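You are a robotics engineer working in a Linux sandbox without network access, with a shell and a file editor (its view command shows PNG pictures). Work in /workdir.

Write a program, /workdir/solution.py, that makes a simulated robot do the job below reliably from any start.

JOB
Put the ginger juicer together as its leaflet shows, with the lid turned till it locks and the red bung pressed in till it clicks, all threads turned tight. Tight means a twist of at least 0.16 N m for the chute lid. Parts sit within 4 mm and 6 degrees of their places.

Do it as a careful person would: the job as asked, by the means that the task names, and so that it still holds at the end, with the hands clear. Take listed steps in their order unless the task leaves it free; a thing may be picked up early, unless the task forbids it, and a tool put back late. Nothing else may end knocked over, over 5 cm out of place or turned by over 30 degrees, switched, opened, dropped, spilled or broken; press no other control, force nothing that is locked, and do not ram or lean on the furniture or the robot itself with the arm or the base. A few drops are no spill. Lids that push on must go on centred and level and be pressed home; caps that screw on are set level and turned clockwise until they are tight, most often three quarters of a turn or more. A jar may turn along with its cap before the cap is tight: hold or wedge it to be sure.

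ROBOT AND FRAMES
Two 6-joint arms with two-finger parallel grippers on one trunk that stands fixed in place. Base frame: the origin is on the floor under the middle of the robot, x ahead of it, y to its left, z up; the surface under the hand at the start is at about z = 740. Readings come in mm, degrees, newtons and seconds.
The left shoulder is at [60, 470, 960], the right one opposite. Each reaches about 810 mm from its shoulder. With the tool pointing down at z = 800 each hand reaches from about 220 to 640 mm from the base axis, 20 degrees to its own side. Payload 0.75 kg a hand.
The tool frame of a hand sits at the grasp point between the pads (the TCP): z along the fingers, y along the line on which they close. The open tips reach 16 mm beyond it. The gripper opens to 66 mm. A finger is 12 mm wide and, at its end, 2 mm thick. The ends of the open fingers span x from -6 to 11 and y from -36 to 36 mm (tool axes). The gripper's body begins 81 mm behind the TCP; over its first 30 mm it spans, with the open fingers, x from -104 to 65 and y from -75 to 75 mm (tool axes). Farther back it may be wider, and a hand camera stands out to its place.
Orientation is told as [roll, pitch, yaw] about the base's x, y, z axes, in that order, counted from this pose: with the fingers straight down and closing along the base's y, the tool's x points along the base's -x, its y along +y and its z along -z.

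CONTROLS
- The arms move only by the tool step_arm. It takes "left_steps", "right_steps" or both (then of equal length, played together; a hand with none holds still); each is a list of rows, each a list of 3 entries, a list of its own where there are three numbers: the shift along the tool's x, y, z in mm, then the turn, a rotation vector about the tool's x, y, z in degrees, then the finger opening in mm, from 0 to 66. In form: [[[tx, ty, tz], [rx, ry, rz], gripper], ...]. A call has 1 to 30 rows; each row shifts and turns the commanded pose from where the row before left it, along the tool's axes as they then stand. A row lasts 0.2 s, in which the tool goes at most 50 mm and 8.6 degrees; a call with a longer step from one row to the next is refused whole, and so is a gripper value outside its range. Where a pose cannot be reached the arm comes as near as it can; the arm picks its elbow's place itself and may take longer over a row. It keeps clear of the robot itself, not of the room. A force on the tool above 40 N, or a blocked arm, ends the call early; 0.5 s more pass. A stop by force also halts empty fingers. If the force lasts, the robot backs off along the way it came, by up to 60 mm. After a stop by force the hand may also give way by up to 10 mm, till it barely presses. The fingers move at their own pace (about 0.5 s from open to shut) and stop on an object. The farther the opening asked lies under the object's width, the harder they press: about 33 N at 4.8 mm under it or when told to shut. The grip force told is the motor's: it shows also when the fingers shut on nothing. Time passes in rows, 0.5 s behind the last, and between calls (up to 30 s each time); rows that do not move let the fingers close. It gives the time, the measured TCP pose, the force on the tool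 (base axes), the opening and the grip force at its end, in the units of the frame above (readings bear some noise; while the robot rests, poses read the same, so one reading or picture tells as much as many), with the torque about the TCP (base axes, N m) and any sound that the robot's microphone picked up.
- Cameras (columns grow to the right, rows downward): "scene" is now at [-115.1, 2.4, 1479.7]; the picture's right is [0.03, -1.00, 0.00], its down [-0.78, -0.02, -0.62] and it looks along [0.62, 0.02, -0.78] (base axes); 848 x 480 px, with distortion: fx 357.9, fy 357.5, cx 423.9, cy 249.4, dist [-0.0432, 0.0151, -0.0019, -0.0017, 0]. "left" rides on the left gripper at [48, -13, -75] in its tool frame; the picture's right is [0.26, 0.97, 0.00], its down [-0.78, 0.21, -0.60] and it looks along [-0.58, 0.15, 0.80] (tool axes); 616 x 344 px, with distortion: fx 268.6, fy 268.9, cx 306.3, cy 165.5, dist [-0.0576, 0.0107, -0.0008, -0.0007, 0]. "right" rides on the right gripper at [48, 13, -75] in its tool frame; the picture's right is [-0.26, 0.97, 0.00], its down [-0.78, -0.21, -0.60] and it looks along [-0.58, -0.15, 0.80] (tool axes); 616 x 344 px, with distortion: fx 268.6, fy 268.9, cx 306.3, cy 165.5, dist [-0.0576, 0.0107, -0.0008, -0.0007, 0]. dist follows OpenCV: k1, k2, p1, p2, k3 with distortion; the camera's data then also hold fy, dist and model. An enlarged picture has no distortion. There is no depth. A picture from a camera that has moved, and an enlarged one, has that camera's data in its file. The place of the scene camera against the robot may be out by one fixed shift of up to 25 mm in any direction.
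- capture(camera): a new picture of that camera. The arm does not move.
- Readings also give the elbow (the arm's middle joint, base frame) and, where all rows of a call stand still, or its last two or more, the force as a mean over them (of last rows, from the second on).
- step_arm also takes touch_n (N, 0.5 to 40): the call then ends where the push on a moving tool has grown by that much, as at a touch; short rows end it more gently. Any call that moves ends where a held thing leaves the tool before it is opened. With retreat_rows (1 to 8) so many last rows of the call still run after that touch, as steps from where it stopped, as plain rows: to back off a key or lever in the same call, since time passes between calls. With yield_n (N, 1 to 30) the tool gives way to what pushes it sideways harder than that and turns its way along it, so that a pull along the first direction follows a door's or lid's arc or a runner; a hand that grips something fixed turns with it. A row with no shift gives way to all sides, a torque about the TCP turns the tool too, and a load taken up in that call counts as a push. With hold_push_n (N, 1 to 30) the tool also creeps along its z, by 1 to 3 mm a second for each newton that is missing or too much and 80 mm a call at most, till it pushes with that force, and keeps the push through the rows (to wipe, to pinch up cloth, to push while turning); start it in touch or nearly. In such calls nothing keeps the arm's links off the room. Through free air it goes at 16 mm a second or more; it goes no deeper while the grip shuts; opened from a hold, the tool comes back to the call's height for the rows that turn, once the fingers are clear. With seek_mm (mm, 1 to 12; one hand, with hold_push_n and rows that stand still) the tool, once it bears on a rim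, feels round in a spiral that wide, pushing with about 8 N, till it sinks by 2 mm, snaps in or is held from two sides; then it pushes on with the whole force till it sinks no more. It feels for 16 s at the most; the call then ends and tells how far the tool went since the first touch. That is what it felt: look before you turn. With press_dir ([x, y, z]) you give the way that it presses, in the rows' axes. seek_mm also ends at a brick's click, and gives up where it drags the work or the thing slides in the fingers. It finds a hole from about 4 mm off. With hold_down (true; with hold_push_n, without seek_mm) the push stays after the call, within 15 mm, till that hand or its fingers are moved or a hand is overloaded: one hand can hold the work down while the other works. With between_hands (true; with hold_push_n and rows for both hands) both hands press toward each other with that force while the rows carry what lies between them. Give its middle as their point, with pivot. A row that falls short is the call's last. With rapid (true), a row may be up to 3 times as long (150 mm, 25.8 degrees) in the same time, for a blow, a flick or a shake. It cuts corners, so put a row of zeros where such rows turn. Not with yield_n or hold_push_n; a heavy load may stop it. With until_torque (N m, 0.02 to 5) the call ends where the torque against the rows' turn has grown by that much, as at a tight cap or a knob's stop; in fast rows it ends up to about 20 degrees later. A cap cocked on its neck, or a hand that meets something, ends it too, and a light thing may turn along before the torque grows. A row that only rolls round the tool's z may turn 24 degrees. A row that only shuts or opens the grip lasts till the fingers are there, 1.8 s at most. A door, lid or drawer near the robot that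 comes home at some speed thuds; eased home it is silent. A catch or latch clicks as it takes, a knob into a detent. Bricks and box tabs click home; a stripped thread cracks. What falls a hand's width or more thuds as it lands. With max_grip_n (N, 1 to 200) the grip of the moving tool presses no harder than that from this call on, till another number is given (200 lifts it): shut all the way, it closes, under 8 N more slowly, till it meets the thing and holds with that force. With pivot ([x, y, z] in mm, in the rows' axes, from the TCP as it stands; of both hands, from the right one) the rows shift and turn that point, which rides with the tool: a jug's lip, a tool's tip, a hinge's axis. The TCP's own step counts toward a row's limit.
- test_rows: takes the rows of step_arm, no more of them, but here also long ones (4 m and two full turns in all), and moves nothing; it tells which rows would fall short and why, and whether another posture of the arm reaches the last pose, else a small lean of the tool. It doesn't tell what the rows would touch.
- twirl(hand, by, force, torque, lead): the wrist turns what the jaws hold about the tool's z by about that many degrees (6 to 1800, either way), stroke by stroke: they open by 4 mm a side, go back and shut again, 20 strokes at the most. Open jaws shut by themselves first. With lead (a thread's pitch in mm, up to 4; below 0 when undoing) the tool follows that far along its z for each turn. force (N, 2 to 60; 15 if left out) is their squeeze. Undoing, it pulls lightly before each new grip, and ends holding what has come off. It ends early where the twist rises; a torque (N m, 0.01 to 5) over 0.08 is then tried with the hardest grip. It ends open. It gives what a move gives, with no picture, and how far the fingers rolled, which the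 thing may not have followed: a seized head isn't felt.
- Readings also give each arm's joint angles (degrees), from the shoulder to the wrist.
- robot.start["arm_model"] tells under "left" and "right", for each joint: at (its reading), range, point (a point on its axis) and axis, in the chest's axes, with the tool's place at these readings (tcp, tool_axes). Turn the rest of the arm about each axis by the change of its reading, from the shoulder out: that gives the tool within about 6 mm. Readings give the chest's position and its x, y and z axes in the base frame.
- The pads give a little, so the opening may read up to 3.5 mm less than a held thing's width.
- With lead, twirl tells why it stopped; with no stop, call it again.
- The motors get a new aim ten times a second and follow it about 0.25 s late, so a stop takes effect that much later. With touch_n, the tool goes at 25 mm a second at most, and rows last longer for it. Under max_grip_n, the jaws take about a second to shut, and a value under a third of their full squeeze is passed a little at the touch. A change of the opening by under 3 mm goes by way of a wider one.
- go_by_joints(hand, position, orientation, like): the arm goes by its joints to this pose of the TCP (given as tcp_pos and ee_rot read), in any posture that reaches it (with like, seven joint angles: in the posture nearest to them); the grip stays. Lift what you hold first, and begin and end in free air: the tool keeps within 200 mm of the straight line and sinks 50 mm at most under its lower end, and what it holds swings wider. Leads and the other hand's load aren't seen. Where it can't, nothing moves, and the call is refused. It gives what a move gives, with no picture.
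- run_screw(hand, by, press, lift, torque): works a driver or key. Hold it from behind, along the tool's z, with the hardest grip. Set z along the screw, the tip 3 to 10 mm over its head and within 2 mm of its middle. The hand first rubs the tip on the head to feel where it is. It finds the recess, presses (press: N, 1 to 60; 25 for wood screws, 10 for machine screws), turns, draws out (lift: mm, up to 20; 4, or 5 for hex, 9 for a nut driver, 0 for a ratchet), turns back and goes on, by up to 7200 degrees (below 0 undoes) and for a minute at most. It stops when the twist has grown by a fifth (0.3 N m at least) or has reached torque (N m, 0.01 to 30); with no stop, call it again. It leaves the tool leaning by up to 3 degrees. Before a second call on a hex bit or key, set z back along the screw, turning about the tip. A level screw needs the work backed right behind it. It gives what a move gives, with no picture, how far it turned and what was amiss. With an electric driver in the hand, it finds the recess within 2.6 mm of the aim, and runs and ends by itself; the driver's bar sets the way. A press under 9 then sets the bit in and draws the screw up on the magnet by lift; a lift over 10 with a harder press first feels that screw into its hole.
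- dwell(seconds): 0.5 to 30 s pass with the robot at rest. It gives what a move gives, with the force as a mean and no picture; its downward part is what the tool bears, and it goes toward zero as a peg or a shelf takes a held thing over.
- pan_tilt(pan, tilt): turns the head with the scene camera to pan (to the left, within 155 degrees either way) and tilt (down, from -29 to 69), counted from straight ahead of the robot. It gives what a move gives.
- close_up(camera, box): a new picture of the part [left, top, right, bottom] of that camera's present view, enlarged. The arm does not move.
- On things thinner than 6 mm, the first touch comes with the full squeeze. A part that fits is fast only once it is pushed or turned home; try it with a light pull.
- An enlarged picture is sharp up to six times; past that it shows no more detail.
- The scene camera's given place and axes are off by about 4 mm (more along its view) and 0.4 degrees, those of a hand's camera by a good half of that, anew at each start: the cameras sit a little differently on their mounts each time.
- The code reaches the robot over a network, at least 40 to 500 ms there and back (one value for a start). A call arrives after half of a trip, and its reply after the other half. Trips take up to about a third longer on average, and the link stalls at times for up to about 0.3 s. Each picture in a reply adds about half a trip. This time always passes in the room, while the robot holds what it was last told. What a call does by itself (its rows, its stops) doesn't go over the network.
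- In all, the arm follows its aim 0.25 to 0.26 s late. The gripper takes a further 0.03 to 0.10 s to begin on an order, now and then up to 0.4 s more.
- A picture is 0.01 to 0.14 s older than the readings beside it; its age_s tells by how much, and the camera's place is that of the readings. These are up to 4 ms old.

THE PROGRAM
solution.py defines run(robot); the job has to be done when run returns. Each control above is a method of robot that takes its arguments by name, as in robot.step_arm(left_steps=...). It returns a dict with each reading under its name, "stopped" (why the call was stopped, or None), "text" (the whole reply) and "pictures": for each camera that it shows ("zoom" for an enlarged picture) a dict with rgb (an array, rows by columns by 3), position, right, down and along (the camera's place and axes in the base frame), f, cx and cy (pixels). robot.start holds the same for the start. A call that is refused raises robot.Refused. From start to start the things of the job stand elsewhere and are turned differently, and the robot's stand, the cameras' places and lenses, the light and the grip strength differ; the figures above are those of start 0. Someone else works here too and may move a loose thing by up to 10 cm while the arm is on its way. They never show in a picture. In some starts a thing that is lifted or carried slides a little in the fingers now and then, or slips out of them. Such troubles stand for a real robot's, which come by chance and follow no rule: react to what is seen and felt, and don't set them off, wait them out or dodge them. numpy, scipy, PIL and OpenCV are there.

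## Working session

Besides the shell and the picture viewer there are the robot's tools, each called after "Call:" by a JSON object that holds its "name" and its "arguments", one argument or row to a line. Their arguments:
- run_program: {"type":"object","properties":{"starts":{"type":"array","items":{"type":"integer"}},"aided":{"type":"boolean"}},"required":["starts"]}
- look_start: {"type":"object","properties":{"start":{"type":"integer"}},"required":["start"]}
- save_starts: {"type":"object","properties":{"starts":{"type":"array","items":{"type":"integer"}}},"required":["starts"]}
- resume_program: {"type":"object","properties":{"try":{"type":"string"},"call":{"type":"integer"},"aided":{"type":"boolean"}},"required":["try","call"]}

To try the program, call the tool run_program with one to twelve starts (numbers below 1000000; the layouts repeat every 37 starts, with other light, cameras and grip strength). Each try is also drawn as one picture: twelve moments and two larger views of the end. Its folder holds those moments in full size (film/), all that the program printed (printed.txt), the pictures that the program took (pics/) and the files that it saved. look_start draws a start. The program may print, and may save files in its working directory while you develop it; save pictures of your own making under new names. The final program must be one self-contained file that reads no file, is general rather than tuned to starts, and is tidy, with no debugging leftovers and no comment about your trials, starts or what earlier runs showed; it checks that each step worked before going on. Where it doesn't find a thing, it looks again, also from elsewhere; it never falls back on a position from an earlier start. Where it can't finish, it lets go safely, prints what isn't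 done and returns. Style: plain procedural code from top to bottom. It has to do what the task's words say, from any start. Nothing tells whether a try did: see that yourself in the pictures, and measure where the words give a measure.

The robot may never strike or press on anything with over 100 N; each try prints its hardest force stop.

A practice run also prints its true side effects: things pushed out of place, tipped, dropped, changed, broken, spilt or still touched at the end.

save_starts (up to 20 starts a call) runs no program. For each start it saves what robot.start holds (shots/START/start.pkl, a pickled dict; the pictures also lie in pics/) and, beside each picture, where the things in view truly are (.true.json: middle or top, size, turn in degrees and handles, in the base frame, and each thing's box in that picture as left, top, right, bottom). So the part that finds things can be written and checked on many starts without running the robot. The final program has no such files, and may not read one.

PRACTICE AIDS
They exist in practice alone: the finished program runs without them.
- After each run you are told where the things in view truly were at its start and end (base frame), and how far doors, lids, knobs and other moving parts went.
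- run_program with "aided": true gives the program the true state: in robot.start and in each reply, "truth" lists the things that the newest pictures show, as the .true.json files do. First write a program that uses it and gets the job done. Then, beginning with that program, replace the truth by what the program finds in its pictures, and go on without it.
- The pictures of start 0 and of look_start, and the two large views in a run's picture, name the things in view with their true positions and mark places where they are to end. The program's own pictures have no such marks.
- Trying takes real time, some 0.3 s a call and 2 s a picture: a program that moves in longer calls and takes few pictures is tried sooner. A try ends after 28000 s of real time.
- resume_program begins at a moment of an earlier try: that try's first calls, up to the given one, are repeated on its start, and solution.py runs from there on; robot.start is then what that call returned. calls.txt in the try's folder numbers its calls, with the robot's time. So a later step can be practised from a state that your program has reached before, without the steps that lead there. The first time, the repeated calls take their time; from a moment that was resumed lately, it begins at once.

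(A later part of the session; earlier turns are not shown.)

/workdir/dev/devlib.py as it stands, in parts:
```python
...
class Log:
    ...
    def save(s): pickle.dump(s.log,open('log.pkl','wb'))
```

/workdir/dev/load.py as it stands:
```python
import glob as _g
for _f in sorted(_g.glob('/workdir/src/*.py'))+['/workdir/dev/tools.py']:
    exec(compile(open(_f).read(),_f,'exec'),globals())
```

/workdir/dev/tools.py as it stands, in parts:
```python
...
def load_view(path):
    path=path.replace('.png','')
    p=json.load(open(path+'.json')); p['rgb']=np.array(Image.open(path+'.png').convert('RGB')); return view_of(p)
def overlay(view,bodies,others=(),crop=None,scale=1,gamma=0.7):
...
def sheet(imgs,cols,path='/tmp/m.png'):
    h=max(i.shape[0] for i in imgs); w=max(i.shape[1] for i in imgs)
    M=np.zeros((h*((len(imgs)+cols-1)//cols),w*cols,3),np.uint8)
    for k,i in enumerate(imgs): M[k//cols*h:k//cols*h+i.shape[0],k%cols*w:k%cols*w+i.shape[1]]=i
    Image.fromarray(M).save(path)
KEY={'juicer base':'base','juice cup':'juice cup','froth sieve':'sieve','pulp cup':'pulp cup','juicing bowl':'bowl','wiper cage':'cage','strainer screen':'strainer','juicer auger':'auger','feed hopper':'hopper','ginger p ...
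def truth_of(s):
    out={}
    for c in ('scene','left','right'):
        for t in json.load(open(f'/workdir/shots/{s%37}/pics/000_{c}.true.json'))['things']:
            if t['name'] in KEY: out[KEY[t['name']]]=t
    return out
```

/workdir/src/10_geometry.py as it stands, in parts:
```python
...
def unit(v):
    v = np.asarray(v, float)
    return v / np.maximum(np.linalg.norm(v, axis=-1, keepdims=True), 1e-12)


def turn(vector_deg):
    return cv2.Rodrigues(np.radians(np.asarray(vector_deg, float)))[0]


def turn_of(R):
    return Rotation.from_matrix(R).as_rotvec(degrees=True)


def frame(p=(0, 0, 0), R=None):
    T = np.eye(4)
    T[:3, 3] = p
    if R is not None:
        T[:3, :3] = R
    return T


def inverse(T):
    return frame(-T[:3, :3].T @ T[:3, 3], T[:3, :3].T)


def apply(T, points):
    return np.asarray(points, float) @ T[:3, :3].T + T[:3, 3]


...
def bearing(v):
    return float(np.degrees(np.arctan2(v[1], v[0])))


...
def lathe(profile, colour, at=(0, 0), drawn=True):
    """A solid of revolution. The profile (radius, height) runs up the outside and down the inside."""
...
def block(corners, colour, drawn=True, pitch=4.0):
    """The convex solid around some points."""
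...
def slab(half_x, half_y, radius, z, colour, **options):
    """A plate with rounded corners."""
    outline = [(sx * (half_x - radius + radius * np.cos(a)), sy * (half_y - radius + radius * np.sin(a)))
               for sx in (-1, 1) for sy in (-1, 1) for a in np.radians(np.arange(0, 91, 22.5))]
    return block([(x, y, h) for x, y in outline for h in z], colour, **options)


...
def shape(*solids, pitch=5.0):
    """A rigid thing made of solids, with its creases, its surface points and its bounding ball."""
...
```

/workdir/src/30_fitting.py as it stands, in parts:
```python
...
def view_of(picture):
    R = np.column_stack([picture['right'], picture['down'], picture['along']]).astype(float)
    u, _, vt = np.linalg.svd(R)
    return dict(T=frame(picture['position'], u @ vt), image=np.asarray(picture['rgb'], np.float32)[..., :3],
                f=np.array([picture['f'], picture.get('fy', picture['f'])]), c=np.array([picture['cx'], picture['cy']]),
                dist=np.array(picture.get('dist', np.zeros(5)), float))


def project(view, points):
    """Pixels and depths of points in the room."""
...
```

View /tmp/m.png

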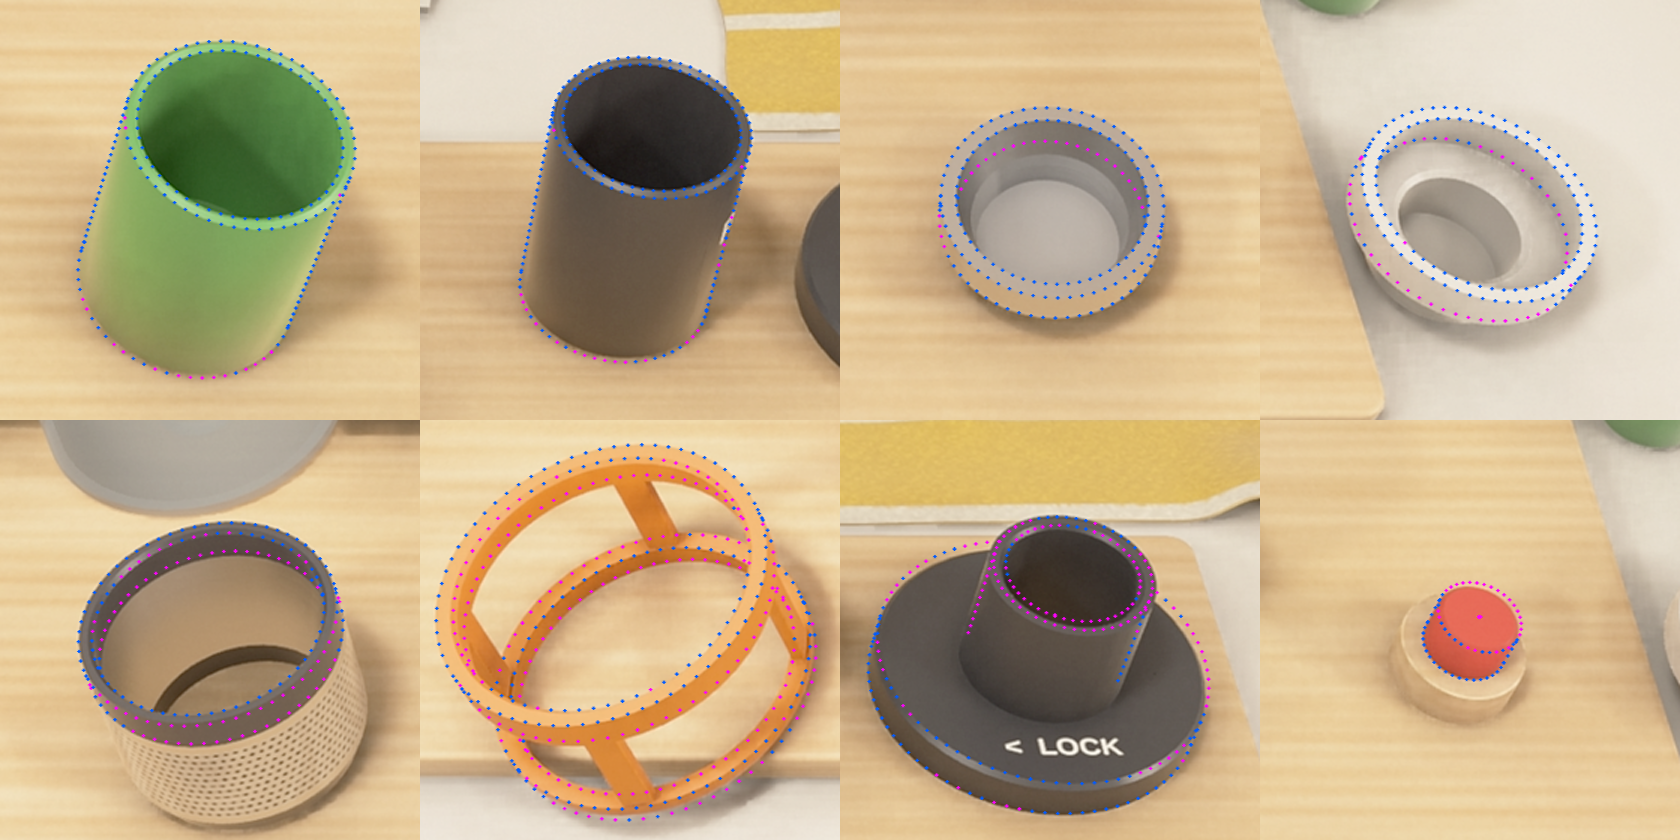

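```bash
cd /workdir; cat > dev/calib2.py <<'E'
exec(open('/workdir/dev/load.py').read())
import sys
O=pickle.load(open('/workdir/dev/calib1.pkl','rb'))
def getview(s,n):
    v=load_view(O[s]['files'][n]); v['T']=O[s]['D']@v['T']; return v
def rzmap(v,T,rs,zs,near):
    e=apply(inverse(T),v['T'][:3,3]); ph=np.arctan2(e[1],e[0])+(0 if near else np.pi)+np.radians(np.linspace(-80,80,33))
    img=v['image']; gx=cv2.Sobel(img,cv2.CV_32F,1,0)/4; gy=cv2.Sobel(img,cv2.CV_32F,0,1)/4
    R,Z,P=np.meshgrid(rs,zs,ph,indexing='ij')
    X=np.stack([R*np.cos(P),R*np.sin(P),Z],-1).reshape(-1,3); t=np.stack([-np.sin(P),np.cos(P),0*P],-1).reshape(-1,3)
    px=project(v,apply(T,X))[0]; a=unit(project(v,apply(T,X+.1*t))[0]-px)
    m=px.reshape(len(rs),-1,2).astype(np.float32)
    GX=cv2.remap(gx,m,None,cv2.INTER_LINEAR).reshape(-1,3); GY=cv2.remap(gy,m,None,cv2.INTER_LINEAR).reshape(-1,3)
    g=np.linalg.norm(-a[:,1:]*GX+a[:,:1]*GY,axis=1)-np.linalg.norm(a[:,:1]*GX+a[:,1:]*GY,axis=1)
    g=np.maximum(g,0)
    return (g/(g+25)).reshape(len(rs),len(zs),-1).mean(2)
if __name__=='__main__':
  for n,rmax,h in (('juice cup',31,72),('pulp cup',31,72),('sieve',32,24),('hopper',32,32),('strainer',37,55),('cage',42,50),('lid',52,52),('bung',18,22),('pusher',24,78),('auger',27,56)):
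    rs=np.arange(3,rmax,0.25); zs=np.arange(-8 if n=='bung' else -2,h+3,0.25)
    print(n)
    for near in (True,False):
        M=0;k=0
        for s in O:
            tr=truth_of(s)
            if tr[n]['tilt'] or n not in O[s]['files']: continue
            T=O[s]['T'].get(n,frame([*tr[n]['centre'][:2],tr[n]['foot_top_z'][0]]))
            M=M+rzmap(getview(s,n),T,rs,zs,near);k+=1
        M/=k
        pk=np.argwhere((M==maximum_filter(M,7))&(M>0.16)); pk=sorted(pk,key=lambda p:-M[tuple(p)])[:9]
        print('  near' if near else '  far ',' '.join(f'({rs[i]:.2f},{zs[j]:.2f}):{M[i,j]:.2f}' for i,j in pk))
E
python3 dev/calib2.py
```

```text
juice cup
  near (25.25,71.75):0.83 (28.50,72.00):0.68 (28.50,1.75):0.57 (23.25,67.25):0.55 (30.75,3.25):0.47 (13.25,57.75):0.38 (4.25,52.25):0.37 (3.00,51.25):0.37 (5.75,53.50):0.36
  far  (28.25,72.25):0.83 (25.25,72.25):0.80 (29.50,68.75):0.60 (3.00,46.25):0.32 (3.00,43.50):0.24 (29.50,22.50):0.21 (14.00,36.75):0.20 (18.25,33.00):0.18 (25.25,26.00):0.17
pulp cup
  near (25.25,71.75):0.75 (28.75,72.50):0.64 (28.25,1.75):0.55 (24.00,66.50):0.46 (30.75,3.50):0.41 (3.00,45.50):0.35 (18.25,60.50):0.35 (17.50,59.25):0.35 (16.25,58.00):0.34
  far  (28.50,72.00):0.87 (25.50,72.00):0.77 (29.50,67.50):0.57 (3.00,39.75):0.30 (3.50,35.50):0.19 (10.25,31.50):0.18
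sieve
  near (29.00,13.75):0.66 (25.00,24.25):0.56 (29.00,23.75):0.50 (20.75,-1.25):0.30 (25.50,2.75):0.28 (24.75,1.25):0.28 (21.25,17.75):0.26 (20.75,15.00):0.24 (30.75,5.75):0.22
  far  (25.00,24.00):0.75 (18.75,4.50):0.65 (29.00,24.50):0.63 (20.75,14.25):0.43 (30.25,16.00):0.32 (11.00,16.50):0.27 (7.00,23.00):0.23 (25.00,7.50):0.21 (15.50,4.75):0.17
hopper
  near (29.50,20.00):0.79 (15.50,18.00):0.78 (25.75,31.75):0.75 (29.50,32.00):0.73 (20.25,3.25):0.39 (18.00,-0.25):0.39 (24.75,24.25):0.38 (4.00,-1.25):0.37 (5.75,1.25):0.37
  far  (15.50,19.00):0.82 (25.75,32.25):0.80 (29.50,32.00):0.70 (26.00,20.00):0.55 (30.50,25.50):0.44 (22.50,25.50):0.39 (15.50,0.50):0.38 (30.75,12.75):0.35 (19.00,31.00):0.32
strainer
  near (33.50,44.75):0.80 (33.50,8.75):0.68 (30.25,54.50):0.54 (31.25,55.75):0.53 (30.50,-2.00):0.48 (33.75,56.00):0.48 (30.00,0.25):0.46 (29.75,34.00):0.42 (32.00,39.00):0.41
  far  (33.75,56.00):0.84 (30.25,45.25):0.66 (27.25,8.50):0.52 (34.25,40.50):0.47 (32.25,52.25):0.46 (30.75,54.00):0.46 (34.75,49.50):0.44 (26.25,2.00):0.42 (28.50,-1.00):0.38
cage
  near (39.75,50.00):0.72 (39.75,40.25):0.65 (39.75,7.00):0.63 (39.25,2.00):0.59 (35.00,48.50):0.54 (38.00,-2.00):0.54 (34.75,6.50):0.54 (35.25,44.00):0.38 (33.50,-1.25):0.32
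  far  (35.00,39.75):0.72 (39.75,49.75):0.70 (35.00,48.25):0.66 (35.00,-0.25):0.55 (34.75,7.00):0.54 (40.00,6.25):0.48 (36.25,49.75):0.42 (40.75,33.00):0.38 (26.25,10.25):0.37
lid
  near (49.00,1.25):0.57 (49.50,13.75):0.53 (21.25,54.25):0.49 (48.50,-2.00):0.44 (19.25,48.75):0.42 (24.25,53.75):0.39 (50.00,17.50):0.36 (48.00,15.25):0.31 (24.50,15.00):0.30
  far  (24.00,54.25):0.65 (19.50,53.00):0.50 (25.25,50.00):0.50 (21.00,54.25):0.41 (49.00,13.75):0.40 (25.25,47.00):0.39 (27.00,45.75):0.37 (31.25,41.75):0.32 (32.25,46.25):0.32
bung
  near (10.25,8.00):0.66 (16.25,8.25):0.55 (11.25,0.50):0.36 (12.00,1.50):0.36 (16.00,-5.25):0.35 (6.50,-6.00):0.33 (17.50,-3.00):0.32 (10.75,24.00):0.26 (10.75,22.00):0.25
  far  (10.50,20.25):0.66 (3.00,-8.00):0.21 (16.25,7.50):0.21
pusher
  near (20.75,44.00):0.48 (13.75,1.25):0.46 (21.25,49.50):0.45 (10.50,48.50):0.42 (9.75,77.75):0.33 (5.75,42.75):0.31 (14.00,53.75):0.28 (19.75,61.75):0.21 (3.00,23.50):0.20
  far  (11.00,77.00):0.66 (21.25,48.75):0.43 (20.75,66.00):0.18
auger
  near (8.00,53.75):0.56 (5.75,54.75):0.40 (22.25,12.75):0.40 (24.75,15.75):0.39 (22.75,-1.00):0.39 (18.75,25.75):0.39 (21.75,1.00):0.37 (26.75,4.25):0.37 (25.75,2.50):0.36
  far  (7.00,55.00):0.61 (8.00,53.75):0.60 (23.50,29.00):0.35 (16.00,39.75):0.31 (23.00,33.50):0.30 (21.75,36.50):0.29 (19.25,35.75):0.28 (20.00,34.75):0.28 (19.00,40.50):0.26
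```

```bash
cd /workdir; cat > dev/calib3.py <<'E'
exec(open('/workdir/dev/calib2.py').read().split("if __name__")[0])
def TT(s,n,off):
    tr=truth_of(s)[n]; R=turn([0,0,tr['yaw']]); return frame(np.array([*tr['centre'][:2],tr['foot_top_z'][0]])+R@off,R)
def scan(n,off,rs,zs,thr=0.2):
    for near in (True,False):
        M=np.mean([rzmap(getview(s,n),TT(s,n,off),rs,zs,near) for s in O],0)
        pk=np.argwhere((M==maximum_filter(M,7))&(M>thr)); pk=sorted(pk,key=lambda p:-M[tuple(p)])[:9]
        print(n,off,'near' if near else 'far ',' '.join(f'({rs[i]:.2f},{zs[j]:.2f}):{M[i,j]:.2f}' for i,j in pk))
def rect(v,T,z,xs,ys,k=4):
    X,Y=np.meshgrid(np.arange(*xs,1/k),np.arange(ys[1],ys[0],-1/k)); P=np.c_[X.ravel(),Y.ravel(),np.full(X.size,z)]
    m=project(v,apply(T,P))[0].reshape(*X.shape,2).astype(np.float32)
    img=((np.clip(cv2.remap(v['image'],m,None,cv2.INTER_CUBIC),0,255)/255)**0.6*255).astype(np.uint8)
    for x in range(int(xs[0]),int(xs[1])):
        if x%10==0:
            for y in range(int(ys[0]),int(ys[1])):
                if y%10==0: cv2.circle(img,(int((x-xs[0])*k),int((ys[1]-y)*k)),3 if x%50==0 and y%50==0 else 1,(255,0,0),-1)
    return img
if __name__=='__main__':
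    for dy in (-2,-3): scan('base',[0,dy,0],np.arange(40,60,.25),np.arange(85,125,.25))
    scan('base',[0,-2.5,0],np.arange(50,62,.25),np.arange(0,20,.25))
    for dx in (-98,-100,98,100): scan('base',[dx,-2.5,0],np.arange(27,38,.25),np.arange(4,22,.25),0.1)
    sheet([rect(getview(s,'base'),TT(s,'base',[0,-2.5,0]),8,(-140,140),(-70,75),3) for s in (31,25)]+[rect(getview(s,'bowl'),TT(s,'bowl',[0,0,0]),z,(-140,140),(-70,75),3) for s,z in ((31,62),(2,62))],2)
E
python3 dev/calib3.py
```

```text
base [0, -2, 0] near (51.75,99.75):0.68 (47.25,108.75):0.53 (50.75,108.75):0.49 (52.25,114.25):0.38 (41.75,102.50):0.34 (45.25,102.75):0.33 (44.00,101.50):0.32 (41.25,98.50):0.29 (56.50,115.00):0.24
base [0, -2, 0] far  (51.00,108.75):0.61 (45.25,106.25):0.44 (47.25,109.50):0.43 (52.50,104.50):0.42 (42.50,108.75):0.40 (45.25,114.50):0.37 (40.50,118.50):0.35 (44.25,101.00):0.35 (43.50,116.00):0.35
base [0, -3, 0] near (52.00,100.75):0.67 (46.50,108.50):0.53 (51.50,110.25):0.51 (52.25,115.00):0.42 (40.75,102.00):0.33 (45.00,102.75):0.32 (41.00,98.00):0.29
base [0, -3, 0] far  (50.50,110.00):0.58 (43.75,108.25):0.48 (47.00,110.00):0.42 (40.00,111.75):0.40 (44.25,101.50):0.38 (52.75,104.25):0.37 (40.00,119.75):0.37 (43.00,102.75):0.37 (41.75,118.25):0.37
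base [0, -2.5, 0] near (57.75,10.00):0.73 (50.50,0.00):0.38 (58.75,18.50):0.30 (55.75,10.50):0.26
base [0, -2.5, 0] far  
base [-98, -2.5, 0] near (32.25,15.50):0.29 (36.25,20.00):0.28 (33.00,8.75):0.23 (36.25,12.25):0.23 (33.00,19.50):0.22 (29.75,4.00):0.18 (29.50,16.00):0.14 (28.50,14.25):0.14 (37.75,5.50):0.10
base [-98, -2.5, 0] far  (27.00,17.75):0.31 (30.50,14.25):0.27 (32.75,15.50):0.26 (27.50,12.25):0.26 (31.00,8.75):0.26 (28.25,20.00):0.25 (27.00,21.50):0.24 (33.75,10.25):0.24 (36.25,14.50):0.23
base [-100, -2.5, 0] near (33.25,16.50):0.27 (35.25,18.25):0.24 (33.50,9.00):0.22 (29.00,10.75):0.21 (28.00,9.75):0.20 (30.75,18.00):0.19 (30.00,15.75):0.19 (37.00,4.00):0.11
base [-100, -2.5, 0] far  (32.50,11.50):0.28 (30.75,13.50):0.28 (36.25,7.75):0.27 (30.50,9.00):0.26 (27.00,19.25):0.26 (34.25,18.00):0.25 (31.75,21.25):0.22 (31.25,17.25):0.22 (34.50,4.75):0.21
base [98, -2.5, 0] near (34.75,18.00):0.23 (32.75,16.00):0.21 (31.00,13.75):0.20 (35.50,11.25):0.17 (33.00,8.75):0.17 (32.50,7.50):0.16 (27.00,9.50):0.16 (31.50,17.50):0.14 (29.50,4.50):0.13
base [98, -2.5, 0] far  (28.25,16.25):0.42 (29.25,10.00):0.32 (27.00,13.00):0.30 (33.50,17.25):0.28 (30.25,17.75):0.26 (36.00,4.00):0.24 (36.75,8.25):0.23 (37.75,6.75):0.23 (37.75,11.00):0.19
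base [100, -2.5, 0] near (33.75,15.75):0.22 (29.75,10.75):0.19 (33.75,8.00):0.17 (32.25,6.00):0.16 (30.50,4.00):0.15 (30.25,15.25):0.14 (31.75,16.25):0.14 (27.50,11.25):0.12
base [100, -2.5, 0] far  (30.00,16.25):0.37 (27.00,16.25):0.32 (36.25,7.00):0.29 (30.50,10.50):0.28 (31.00,19.00):0.27 (34.50,8.50):0.27 (33.00,7.25):0.25 (35.25,13.50):0.23 (28.50,9.75):0.22
```

View /tmp/m.png

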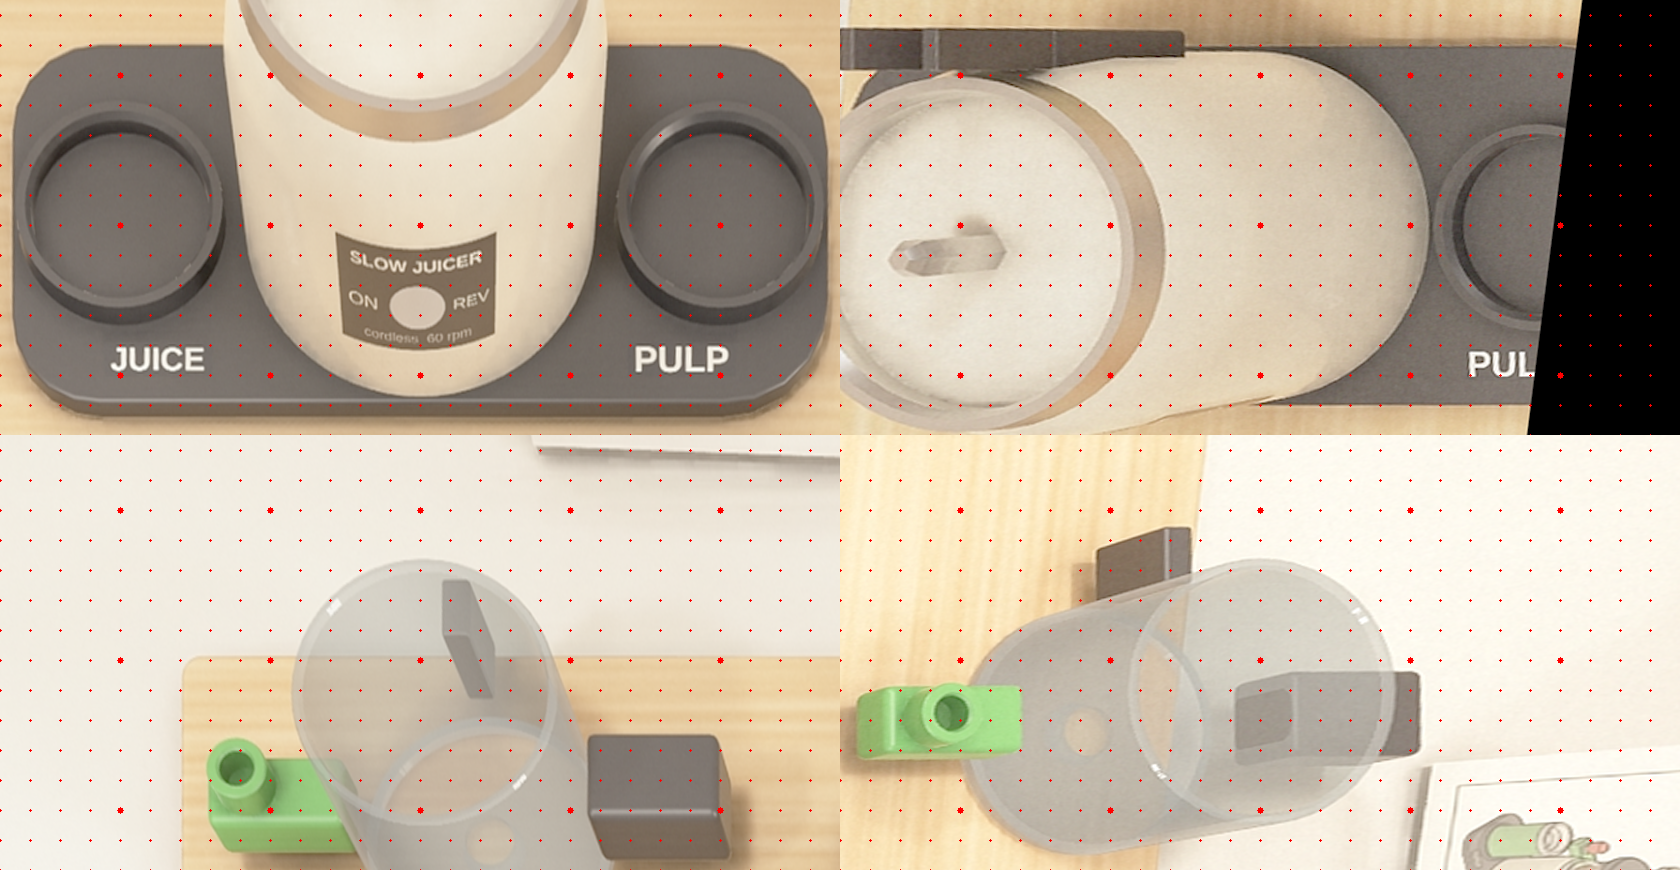

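```bash
cd /workdir; cat > dev/pshapes.py <<'E'
# parametric shapes for measuring
def m_cup(p,c='green'): return [lathe([(0,0),(p['r']-p['cb'],0),(p['r'],p['cb']),(p['r'],p['h']),(p['ri'],p['h']),(p['ri'],3),(0,3)],c)]
def m_sieve(p): return [lathe([(0,0),(p['rb']-p['cb'],0),(p['rb'],p['cb']),(p['rb'],p['z1']),(p['r'],p['z1']),(p['r'],p['h']),(p['ri'],p['h']),(p['rm'],p['zm']),(p['rf'],p['zf']),(0,p['zf'])],'grey')]
def m_hopper(p): return [lathe([(p['rh'],0),(p['rb']-p['cb'],0),(p['rb'],p['cb']),(p['rb'],p['z1']),(p['r2'],p['z1']),(p['r'],p['z2']),(p['r'],p['h']),(p['ri'],p['h']),(p['ri'],p['zm']),(p['rh'],p['zh'])],'white')]
def m_strainer(p): return [lathe([(p['rf'],0),(p['r']-p['cb'],0),(p['r'],p['cb']),(p['r'],p['h']),(p['rt'],p['h']),(p['ri'],p['h']-p['ct']),(p['ri'],p['zf']),(p['rf'],p['zf'])],'dark')]
def m_cage(p):
    s=[lathe([(p['ri'],p['z2']),(p['r'],p['z2']),(p['r'],p['h']),(p['rt'],p['h']),(p['ri'],p['h']-p['ct'])],'orange'),
       lathe([(p['ri'],0),(p['r']-p['cb'],0),(p['r'],p['cb']),(p['r'],p['z1']),(p['ri'],p['z1'])],'orange')]
    return s
def m_lid(p): return [lathe([(p['rs'],0),(p['r'],0),(p['r'],p['z1']),(p['r2'],p['z2']),(p['rc'],p['z2']),(p['rc'],p['h']),(p['rt'],p['h']),(p['ri'],p['h']-p['ct']),(p['ri'],p['zs']),(p['rs'],p['zs'])],'dark')]
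def m_bung(p): return [lathe([(0,0),(p['rs']-p['cb'],0),(p['rs'],p['cb']),(p['rs'],p['z1']),(p['r'],p['z1']),(p['r'],p['h']-p['ct']),(p['rt'],p['h']),(0,p['h'])],'red')]
def m_pusher(p): return [lathe([(0,0),(p['rs']-p['cb'],0),(p['rs'],p['cb']),(p['rs'],p['z1']),(p['r'],p['z1']),(p['r'],p['z2']),(p['rk'],p['z2']),(p['rk'],p['h']-p['ct']),(p['rt'],p['h']),(0,p['h'])],'green')]
def m_auger(p): return [lathe([(0,0),(p['r0'],0),(p['r1'],p['z1']),(p['rp'],p['z1']),(p['rp'],p['h']-p['ct']),(p['rt'],p['h']),(0,p['h'])],'brown')]
def m_bowl(p): return [lathe([(p['rh'],0),(p['r']-p['cb'],0),(p['r'],p['cb']),(p['r'],p['h']),(p['ri'],p['h']),(p['ri'],p['zf']),(p['rh'],p['zf'])],'clear'),
    box((-p['gx'],-43),(-p['gy'],p['gy']),(p['g0'],p['g1']),'green'),
    lathe([(p['si'],p['g1']),(p['sr'],p['g1']),(p['sr'],p['sh']),(p['st'],p['sh']),(p['si'],p['sh']-p['sc'])],'green',at=(-p['sx'],0)),
    box((43,p['bx']),(-p['by'],p['by']),(p['b0'],p['b1']),'dark'),box((-p['lx'],p['lx']),(43,p['ly']),(p['l0'],p['l1']),'dark')]
def m_base(p):
    s=[slab(p['hx'],p['hy'],p['cr'],(0,p['t']),'dark'),
       lathe([(0,p['t']),(p['r'],p['t']),(p['r'],p['z1']),(p['r2'],p['z2']),(p['rs'],p['z2']),(p['rs'],p['h']),(p['rt'],p['h']),(p['ri'],p['h']-p['ct']),(p['ri'],p['zf']),(0,p['zf'])],'white'),
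       lathe([(0,p['zf']),(p['sr'],p['zf']),(p['sr'],p['s1']),(p['st'],p['sh']),(0,p['sh'])],'grey'),
       box((-p['fx'],p['fx']),(p['fy0'],p['fy1']),(p['f0'],p['f1']),'dark')]
    for k in (-1,1):
        s.append(lathe([(p['qi'],p['t']),(p['qr'],p['t']),(p['qr'],p['qh']),(p['qt'],p['qh']),(p['qi'],p['qh']-p['qc'])],'dark',at=(k*p['qx'],0)))
        s.append(block([(k*x,y,z) for y in (p['py0'],p['py1']) for x,z in ((p['pi'],p['f1']),(p['po'],p['f1']),(p['po'],p['ph']),(p['pt'],p['ph']),(p['pi'],p['pc']))],'dark'))
    return s
def m_board(p): return [slab(p['hx'],p['hy'],p['cr'],(0,12),'wood')]
def m_holder(p): return [lathe([(7,0),(p['r'],0),(p['r'],p['h']),(7,p['h'])],'wood')]
MAKE={'juice cup':m_cup,'pulp cup':lambda p:m_cup(p,'dark'),'sieve':m_sieve,'hopper':m_hopper,'strainer':m_strainer,'cage':m_cage,'lid':m_lid,'bung':m_bung,'pusher':m_pusher,'auger':m_auger,'bowl':m_bowl,'base':m_base,'board':m_board,'holder':m_holder}
cup=dict(r=28.5,cb=1.6,h=72,ri=25.3)
PAR={'juice cup':dict(cup),'pulp cup':dict(cup),
 'sieve':dict(rb=23,cb=2,z1=14,r=29,h=24,ri=25,rm=20.75,zm=14.2,rf=18.75,zf=4.5),
 'hopper':dict(rh=15.5,rb=19,cb=1.5,z1=14,r2=23,z2=20,r=29.5,h=32,ri=25.8,zm=20,zh=18.8),
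 'strainer':dict(rf=27,r=33.6,cb=2,h=55.5,rt=31.5,ri=30.2,ct=1.5,zf=8.5),
 'cage':dict(ri=35,z2=40,r=39.7,h=50,rt=36.3,ct=1.6,cb=1.8,z1=7),
 'lid':dict(rs=45.5,r=49.4,z1=13.7,r2=48,z2=15,rc=24,h=53,rt=21,ri=19.5,ct=1.5,zs=10),
 'bung':dict(rs=5.5,cb=1.5,z1=8,r=10.5,h=22,ct=1.8,rt=9),
 'pusher':dict(rs=13.7,cb=1.3,z1=44,r=21,z2=49,rk=11,h=78,ct=2,rt=9),
 'auger':dict(r0=22,r1=16,z1=40,rp=8,h=55.2,ct=1.3,rt=6.7),
 'bowl':dict(rh=7.5,r=44.5,cb=1.5,h=62,ri=41.5,zf=3,gx=92,gy=12,g0=12,g1=27,si=5.6,sr=10,sh=35,st=6.6,sc=1,sx=80,bx=90,by=15,b0=18,b1=42,lx=4.5,ly=63.5,l0=12,l1=40),
 'base':dict(hx=136,hy=60,cr=32,t=8.5,r=58,z1=80,r2=52.5,z2=100,rs=51.3,h=109,rt=47.3,ri=45.5,ct=2.5,zf=101,sr=5,s1=123,st=2,sh=128,fx=14,fy0=53,fy1=65,f0=60,f1=100,qi=30,qr=34,qh=16,qt=31.5,qc=1.5,qx=99,py0=54,py1=65,pi=6,po=13,ph=128,pt=10,pc=122),
 'board':dict(hx=380,hy=167.5,cr=8),'holder':dict(r=16,h=14)}
if os.path.exists('/workdir/dev/par.json'): 
    for n,p in json.load(open('/workdir/dev/par.json')).items(): PAR[n].update({k:v for k,v in p.items() if k in PAR[n]})
OFF={'base':[0,-2.5,0],'bowl':[1,-9.5,0]}
def true_T(t,n):
    R=turn([0,0,t['yaw']]); return frame(np.array([*t['centre'][:2],t['foot_top_z'][0]])+R@np.array(OFF.get(n,[0,0,0.])),R)
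E
cat > src/40_arm.py <<'E'

# ---------------------------------------------------------------- the arms

HANDS = ('left', 'right')
TOOL_DOWN = np.diag([-1.0, 1.0, -1.0])
SHOULDER = {'left': np.array([60.0, 470.0, 960.0]), 'right': np.array([60.0, -470.0, 960.0])}
UPPER_ARM, FOREARM, HAND_LENGTH, CRANK = 305.9, 300.0, 199.8, 11.31
JOINT_LOW = np.array([-150.0, -95.0, 24.0, -165.0, 14.0, -169.0])
JOINT_HIGH = np.array([150.0, 67.0, 165.0, 165.0, 122.0, 169.0])


def about_y(degrees):
    c, s = np.cos(np.radians(degrees)), np.sin(np.radians(degrees))
    return np.array([[c, 0, s], [0, 1, 0], [-s, 0, c]])


def about_z(degrees):
    c, s = np.cos(np.radians(degrees)), np.sin(np.radians(degrees))
    return np.array([[c, -s, 0], [s, c, 0], [0, 0, 1]])


def links(hand, q):
    """Frames of the upper arm, the forearm, the wrist and the tool; z runs along each."""
    upper = frame(SHOULDER[hand], about_z(q[0]) @ about_y(q[1] + CRANK))
    fore = frame(upper[:3, 3] + UPPER_ARM * upper[:3, 2], about_z(q[0]) @ about_y(q[1] + q[2]) @ about_z(q[3]))
    wrist = frame(fore[:3, 3] + FOREARM * fore[:3, 2], fore[:3, :3] @ about_y(q[4]))
    return upper, fore, wrist, frame(wrist[:3, 3] + HAND_LENGTH * wrist[:3, 2], wrist[:3, :3] @ about_z(q[5]))


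def tool_at(hand, q):
    return links(hand, q)[3]


def joints_for(hand, T, slack=0.0):
    """Joint angles that put the tool at T, well inside their ranges and away from a straight wrist; or None."""
    x, y, z = T[:3, 3] - HAND_LENGTH * T[:3, 2] - SHOULDER[hand]
    bend = (x * x + y * y + z * z - UPPER_ARM ** 2 - FOREARM ** 2) / (2 * UPPER_ARM * FOREARM)
    if abs(bend) >= 1:
        return None
    bend = np.arccos(bend)
    lean = np.arctan2(np.hypot(x, y), z) - np.arctan2(FOREARM * np.sin(bend), UPPER_ARM + FOREARM * np.cos(bend))
    azimuth = np.degrees(np.arctan2(y, x))
    W = (about_z(azimuth) @ about_y(np.degrees(lean + bend))).T @ T[:3, :3]
    q = np.r_[azimuth, np.degrees(lean) - CRANK, np.degrees(bend) + CRANK,
              np.degrees([np.arctan2(W[1, 2], W[0, 2]), np.arccos(np.clip(W[2, 2], -1, 1)), np.arctan2(W[2, 1], -W[2, 0])])]
    return q if (q > JOINT_LOW - slack).all() and (q < JOINT_HIGH + slack).all() else None


def jacobian(hand, q):
    """How the tool shifts (mm) and turns (degrees) for a degree of each joint."""
    upper, fore, wrist, tool = links(hand, q)
    axes = np.array([UP, upper[:3, 1], upper[:3, 1], fore[:3, 2], wrist[:3, 1], tool[:3, 2]])
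    centres = np.array([upper[:3, 3], upper[:3, 3], fore[:3, 3], wrist[:3, 3], wrist[:3, 3], tool[:3, 3]])
    return np.vstack([np.radians(np.cross(axes, tool[:3, 3] - centres)).T, axes.T])


def read_pose(reply, hand):
    R = Rotation.from_euler('xyz', reply[hand + '_ee_rot'], degrees=True).as_matrix()
    return frame(reply[hand + '_tcp_pos'], R @ TOOL_DOWN)

E
cat > solution.py <<'E'
import sys; sys.path.insert(0,'/workdir/dev')
exec(open('/workdir/dev/load.py').read())
from devlib import Log
def run(robot):
    robot=Log(robot)
    r=robot.start
    Q={h:joints_for(h,read_pose(r,h)) for h in HANDS}
    for h in HANDS: print(Q[h],r[h+'_joint angles'])
    def go(h,q,w=66):
        for n in range(1,200):
            P=[tool_at(h,Q[h]+(q-Q[h])*i/n) for i in range(n+1)]
            D=[inverse(a)@b for a,b in zip(P,P[1:])]
            if max(np.linalg.norm(d[:3,3]) for d in D)<40 and max(np.linalg.norm(turn_of(d[:3,:3])) for d in D)<7.5: break
        R=[[d[:3,3].tolist(),turn_of(d[:3,:3]).tolist(),w] for d in D]+[[[0,0,0],[0,0,0],w]]*2
        Q[h]=q
        while R:
            r=robot.step_arm(**{h+'_steps':R[:30]}); R=R[30:]
            if r['stopped']: print('STOP',r['stopped'])
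        return r
    park={h:joints_for(h,frame([200,s*500,1100],TOOL_DOWN)) for h,s in (('left',1),('right',-1))}
    for h in HANDS: go(h,park[h])
    robot.pan_tilt(pan=0,tilt=50)
    r=robot.capture(camera='scene')
    T={KEY[t['name']]:t for t in r['truth'] if t['name'] in KEY}
    json.dump(T,open('truth.json','w'))
    rng=np.random.default_rng(1)
    shots=[]
    for h,names in (('left',['cage','bowl','strainer','auger','base']),('right',['lid','bung','pusher','hopper','sieve','base'])):
        for n in names:
            c=np.array(T[n]['centre']); 
            if n=='base': c[2]=850
            k=0
            for tilt,roll in [(0,0),(25,0),(45,0),(35,180),(20,90)]*(2 if n=='base' else 1):
                for _ in range(200):
                    az=bearing(c-SHOULDER[h])+rng.uniform(-50,50)
                    R=about_z(az)@about_y(-tilt)@TOOL_DOWN@about_z(roll+(rng.uniform(-90,90) if tilt==0 else 0))
                    d=max(100 if n=='base' else 60,(900-c[2])/-R[2,2])
                    P=frame(c-d*R[:,2]-R[:,0]*(d-75)*-0.25,R)
                    q=joints_for(h,P)
                    if q is not None and P[2,3]>890 and P[0,3]>200: break
                else: print('skip',h,n,tilt); continue
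                up=lambda q: next((u for dz in (70,40,20) if (u:=joints_for(h,frame(tool_at(h,q)[:3,3]+dz*UP,tool_at(h,q)[:3,:3]))) is not None),q)
                go(h,up(Q[h])); go(h,up(q)); r=go(h,q)
                r=robot.capture(camera=h); v=view_of(r['pictures'][h]); i=len(robot.log)-1
                u,w=project(v,c)[0][0]; u=np.clip(u,154,616-154); w=np.clip(w,86,344-86)
                robot.close_up(camera=h,box=[u-154,w-86,u+154,w+86])
                shots.append((h,n,i,q.tolist()))
        go(h,up(Q[h])); go(h,park[h])
    json.dump(shots,open('shots.json','w'))
    robot.save()
E
```

```text
(no output)
```

Call:
{"name": "run_program", "arguments": {
  "starts": [31,22],
  "aided": true
}}

```text
start 31: the program ran to its end; ended at 469 s after 275 calls; force stops 0; side effects: none; picture: runs/010_start31/film.png
truly, at the start (base frame, mm): juicer base middle [493.0, 30.0, 816.0], turned -90.0 degrees; juice cup middle [340.0, -196.0, 788.0], turned 59.0 degrees; froth sieve middle [338.0, -51.0, 764.0], turned 52.0 degrees; pulp cup middle [533.0, -180.0, 788.0], turned -5.0 degrees; juicing bowl middle [535.0, 296.0, 783.0], turned -90.0 degrees; wiper cage middle [285.0, 318.0, 777.0], turned -81.0 degrees; strainer screen middle [402.0, 257.0, 779.0], turned 119.0 degrees; juicer auger middle [286.0, 84.0, 780.0], turned -102.0 degrees; feed hopper middle [314.0, -380.0, 756.0], turned -134.0 degrees; ginger pusher middle [408.0, -377.0, 779.0], turned -144.0 degrees; spout bung middle [315.0, -295.0, 769.0], turned -90.0 degrees; chute lid middle [530.0, -285.0, 778.0], turned -90.0 degrees; juicer prep board middle [430.0, 30.0, 746.0], turned -90.0 degrees; bung holder middle [315.0, -295.0, 759.0], turned -90.0 degrees
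truly, at the end (base frame, mm): juicer base middle [493.0, 30.0, 816.0], turned -90.0 degrees; juice cup middle [340.0, -196.0, 788.0], turned 59.0 degrees; froth sieve middle [338.0, -51.0, 764.0], turned 52.0 degrees; pulp cup middle [533.0, -180.0, 788.0], turned -5.0 degrees; juicing bowl middle [535.0, 296.0, 783.0], turned -90.0 degrees; wiper cage middle [285.0, 318.0, 777.0], turned -81.0 degrees; strainer screen middle [402.0, 257.0, 779.0], turned 119.0 degrees; juicer auger middle [286.0, 84.0, 780.0], turned -102.0 degrees; feed hopper middle [314.0, -380.0, 756.0], turned -134.0 degrees; ginger pusher middle [408.0, -377.0, 779.0], turned -144.0 degrees; spout bung middle [315.0, -295.0, 769.0], turned -90.0 degrees; chute lid middle [530.0, -285.0, 778.0], turned -90.0 degrees; bung holder middle [315.0, -295.0, 759.0], turned -90.0 degrees
[-60.54  16.58  63.58   0.01 100.87 -60.34] [60.5, 16.6, 0.0, 63.5, 0.0, 100.8, 60.3]
[ 49.56   3.18  72.08  -0.01 105.52  49.46] [49.5, 3.3, 0.0, 71.9, 0.1, 105.6, 49.4]
skip left cage 45
skip left bowl 45
skip left strainer 45
skip left auger 45
skip left base 0
skip left base 0
skip right lid 45
skip right bung 45
skip right pusher 45
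skip right hopper 45
skip right sieve 45
skip right base 0
skip right base 0

start 22: the program ran to its end; ended at 415 s after 260 calls; force stops 0; side effects: none; picture: runs/010_start22/film.png
truly, at the start (base frame, mm): juicer base middle [493.0, 30.0, 816.0], turned -90.0 degrees; juice cup middle [341.0, -98.0, 788.0], turned 22.0 degrees; froth sieve middle [332.0, -226.0, 764.0], turned 29.0 degrees; pulp cup middle [389.0, -334.0, 788.0], turned -47.0 degrees; juicing bowl middle [548.0, 276.0, 783.0], turned -23.0 degrees; wiper cage middle [349.0, 182.0, 777.0], turned 114.0 degrees; strainer screen middle [347.0, 59.0, 779.0], turned 38.0 degrees; juicer auger middle [373.0, 436.0, 773.0], turned -168.0 degrees; ginger pusher middle [622.0, -112.0, 779.0], turned 94.0 degrees; spout bung middle [315.0, -295.0, 769.0], turned -90.0 degrees; chute lid middle [498.0, -316.0, 778.0], turned 83.0 degrees; juicer prep board middle [430.0, 30.0, 746.0], turned -90.0 degrees; bung holder middle [315.0, -295.0, 759.0], turned -90.0 degrees
truly, at the end (base frame, mm): juicer base middle [493.0, 30.0, 816.0], turned -90.0 degrees; juice cup middle [341.0, -98.0, 788.0], turned 22.0 degrees; froth sieve middle [332.0, -226.0, 764.0], turned 29.0 degrees; pulp cup middle [389.0, -334.0, 788.0], turned -47.0 degrees; juicing bowl middle [548.0, 276.0, 783.0], turned -23.0 degrees; wiper cage middle [349.0, 182.0, 777.0], turned 114.0 degrees; strainer screen middle [347.0, 59.0, 779.0], turned 38.0 degrees; juicer auger middle [373.0, 436.0, 773.0], turned -168.0 degrees; feed hopper middle [616.0, 37.0, 762.0], turned -76.0 degrees; ginger pusher middle [622.0, -112.0, 779.0], turned 94.0 degrees; spout bung middle [315.0, -295.0, 769.0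], turned -90.0 degrees; chute lid middle [498.0, -316.0, 778.0], turned 83.0 degrees; bung holder middle [315.0, -295.0, 759.0], turned -90.0 degrees
[-53.98  26.01  64.46  -0.07  90.44 -53.78] [54.0, 26.1, 0.0, 64.4, 0.1, 90.5, 53.7]
[50.26  7.25 73.75  0.01 99.91 50.06] [50.2, 7.3, 0.0, 73.7, 0.1, 99.9, 50.0]
skip left cage 45
skip left bowl 45
skip left strainer 45
skip left auger 45
skip left base 0
skip left base 0
skip right lid 45
skip right bung 45
skip right pusher 0
skip right pusher 45
skip right hopper 0
skip right hopper 45
skip right hopper 20
skip right sieve 45
skip right base 0
skip right base 0
```

```bash
cd /workdir
python3 - <<'E'
exec(open('/workdir/dev/load.py').read()); exec(open('/workdir/dev/pshapes.py').read())
d='/workdir/runs/010_start31'
sh=json.load(open(d+'/shots.json')); tr=json.load(open(d+'/truth.json'))
L=pickle.load(open(d+'/log.pkl','rb'))
print(len(sh),'wall',sum(x[2].get('wall',0) for x in L))
B={n:dict(shape=shape(*MAKE[n](PAR[n])),T=true_T(t,n)) for n,t in tr.items()}
ims=[]
for h,n,i,q in [sh[k] for k in (0,4,6,7,16,17,18,19,24,27,30,44)]:
    v=load_view(f'{d}/pics/{i:03d}_{h}'); ims.append(overlay(v,list(B.values())))
sheet(ims,3)
E
```

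```text
52 wall 326.98292875289917Traceback (most recent call last):
  File "<stdin>", line 9, in <module>
  File "/workdir/dev/tools.py", line 6, in load_view
    p=json.load(open(path+'.json')); p['rgb']=np.array(Image.open(path+'.png').convert('RGB')); return view_of(p)
                ~~~~^^^^^^^^^^^^^^
FileNotFoundError: [Errno 2] No such file or directory: '/workdir/runs/010_start31/pics/008_left.json'
```

View /tmp/m.png

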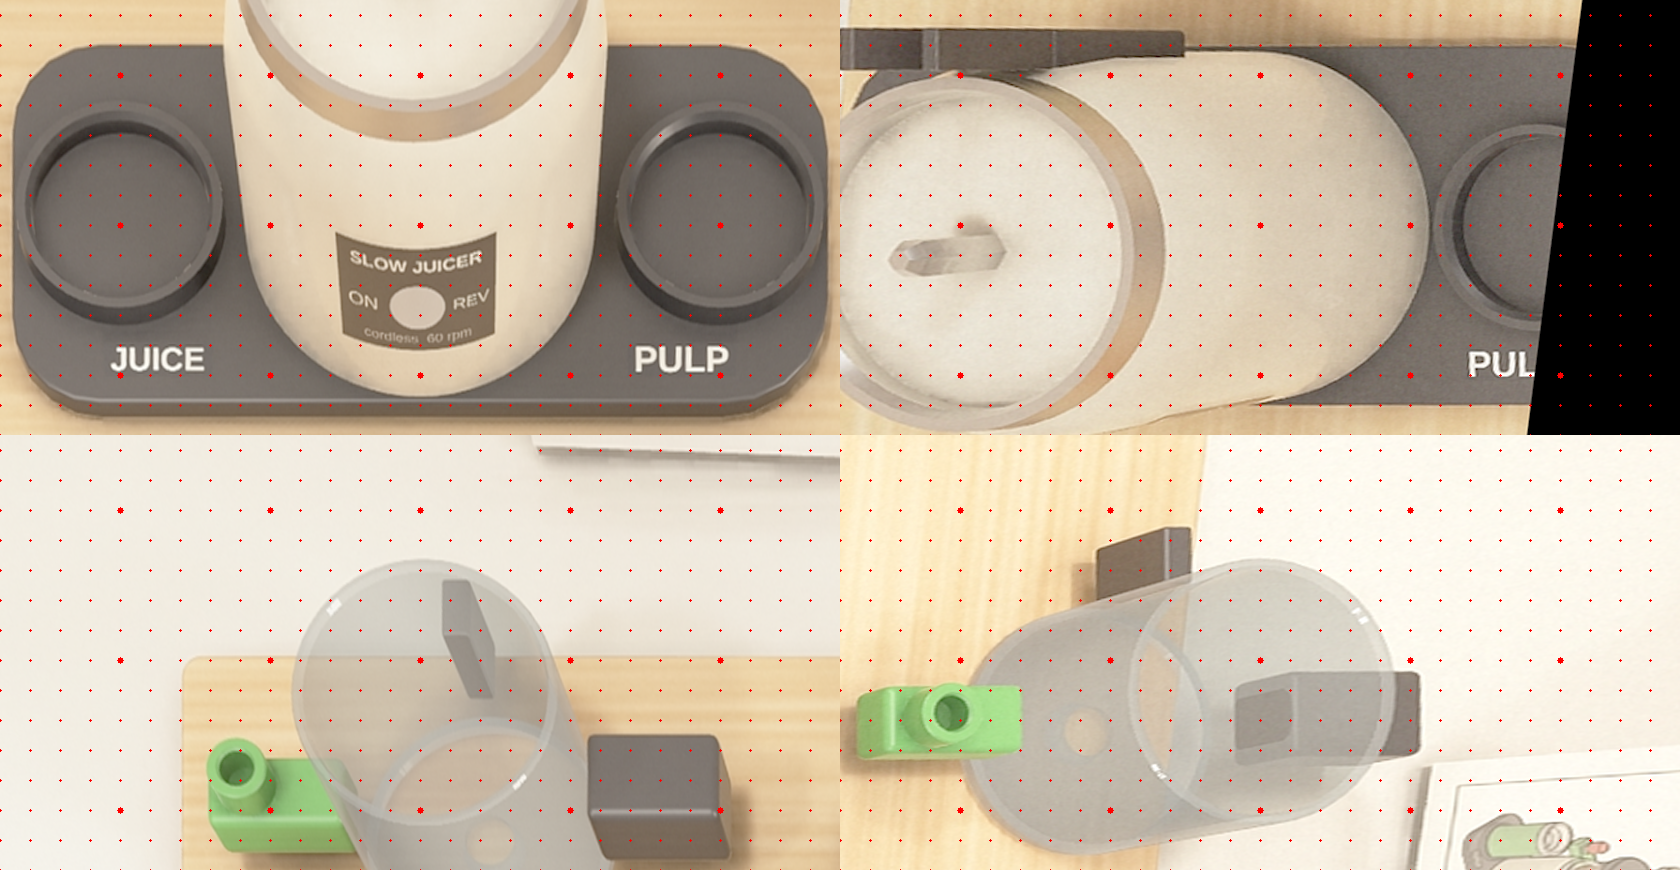

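```bash
cd /workdir; ls runs/010_start31/pics | grep png | tr '\n' ' '; df -h /workdir /tmp | tail -2; du -sh runs shots; stat -c '%y %n' runs/010_start*/solution.py runs/010_start*/log.pkl
```

```text
000_left.png 000_right.png 000_scene.png 005_scene.png 010_left.png 011_zoom.png 016_left.png 017_zoom.png 022_left.png 023_zoom.png 028_left.png 029_zoom.png 034_left.png 035_zoom.png 040_left.png 041_zoom.png 046_left.png 047_zoom.png 053_left.png 054_zoom.png 060_left.png 061_zoom.png 066_left.png 067_zoom.png 072_left.png 073_zoom.png 078_left.png 079_zoom.png 084_left.png 085_zoom.png 090_left.png 091_zoom.png 096_left.png 097_zoom.png 103_left.png 104_zoom.png 109_left.png 110_zoom.png 114_left.png 115_zoom.png 120_left.png 121_zoom.png 128_left.png 129_zoom.png 133_left.png 134_zoom.png 139_left.png 140_zoom.png 145_left.png 146_zoom.png 150_left.png 151_zoom.png 158_right.png 159_zoom.png 164_right.png 165_zoom.png 169_right.png 170_zoom.png 176_right.png 177_zoom.png 182_right.png 183_zoom.png 187_right.png 188_zoom.png 193_right.png 194_zoom.png 199_right.png 200_zoom.png 205_right.png 206_zoom.png 210_right.png 211_zoom.png 216_right.png 217_zoom.png 222_right.png 223_zoom.png 228_right.png 229_zoom.png 233_right.png 234_zoom.png 239_right.png 240_zoom.png 244_right.png 245_zoom.png 249_right.png 250_zoom.png 255_right.png 256_zoom.png 260_right.png 261_zoom.png 266_right.png 267_zoom.png 271_right.png 272_zoom.png 276_right.png 277_zoom.png 282_right.png 283_zoom.png 288_right.png 289_zoom.png 294_right.png 295_zoom.png 299_right.png 300_zoom.png 304_right.png 305_zoom.png 310_right.png 311_zoom.png /dev/vda        252G  1.7G   80G   3% /
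/dev/vda        252G  1.7G   80G   3% /
214M	runs
132M	shots
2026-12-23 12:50:59.158022304 +0000 runs/010_start22/solution.py
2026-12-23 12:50:59.505973706 +0000 runs/010_start31/solution.py
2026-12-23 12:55:51.926283802 +0000 runs/010_start22/log.pkl
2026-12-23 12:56:29.226282127 +0000 runs/010_start31/log.pkl
```

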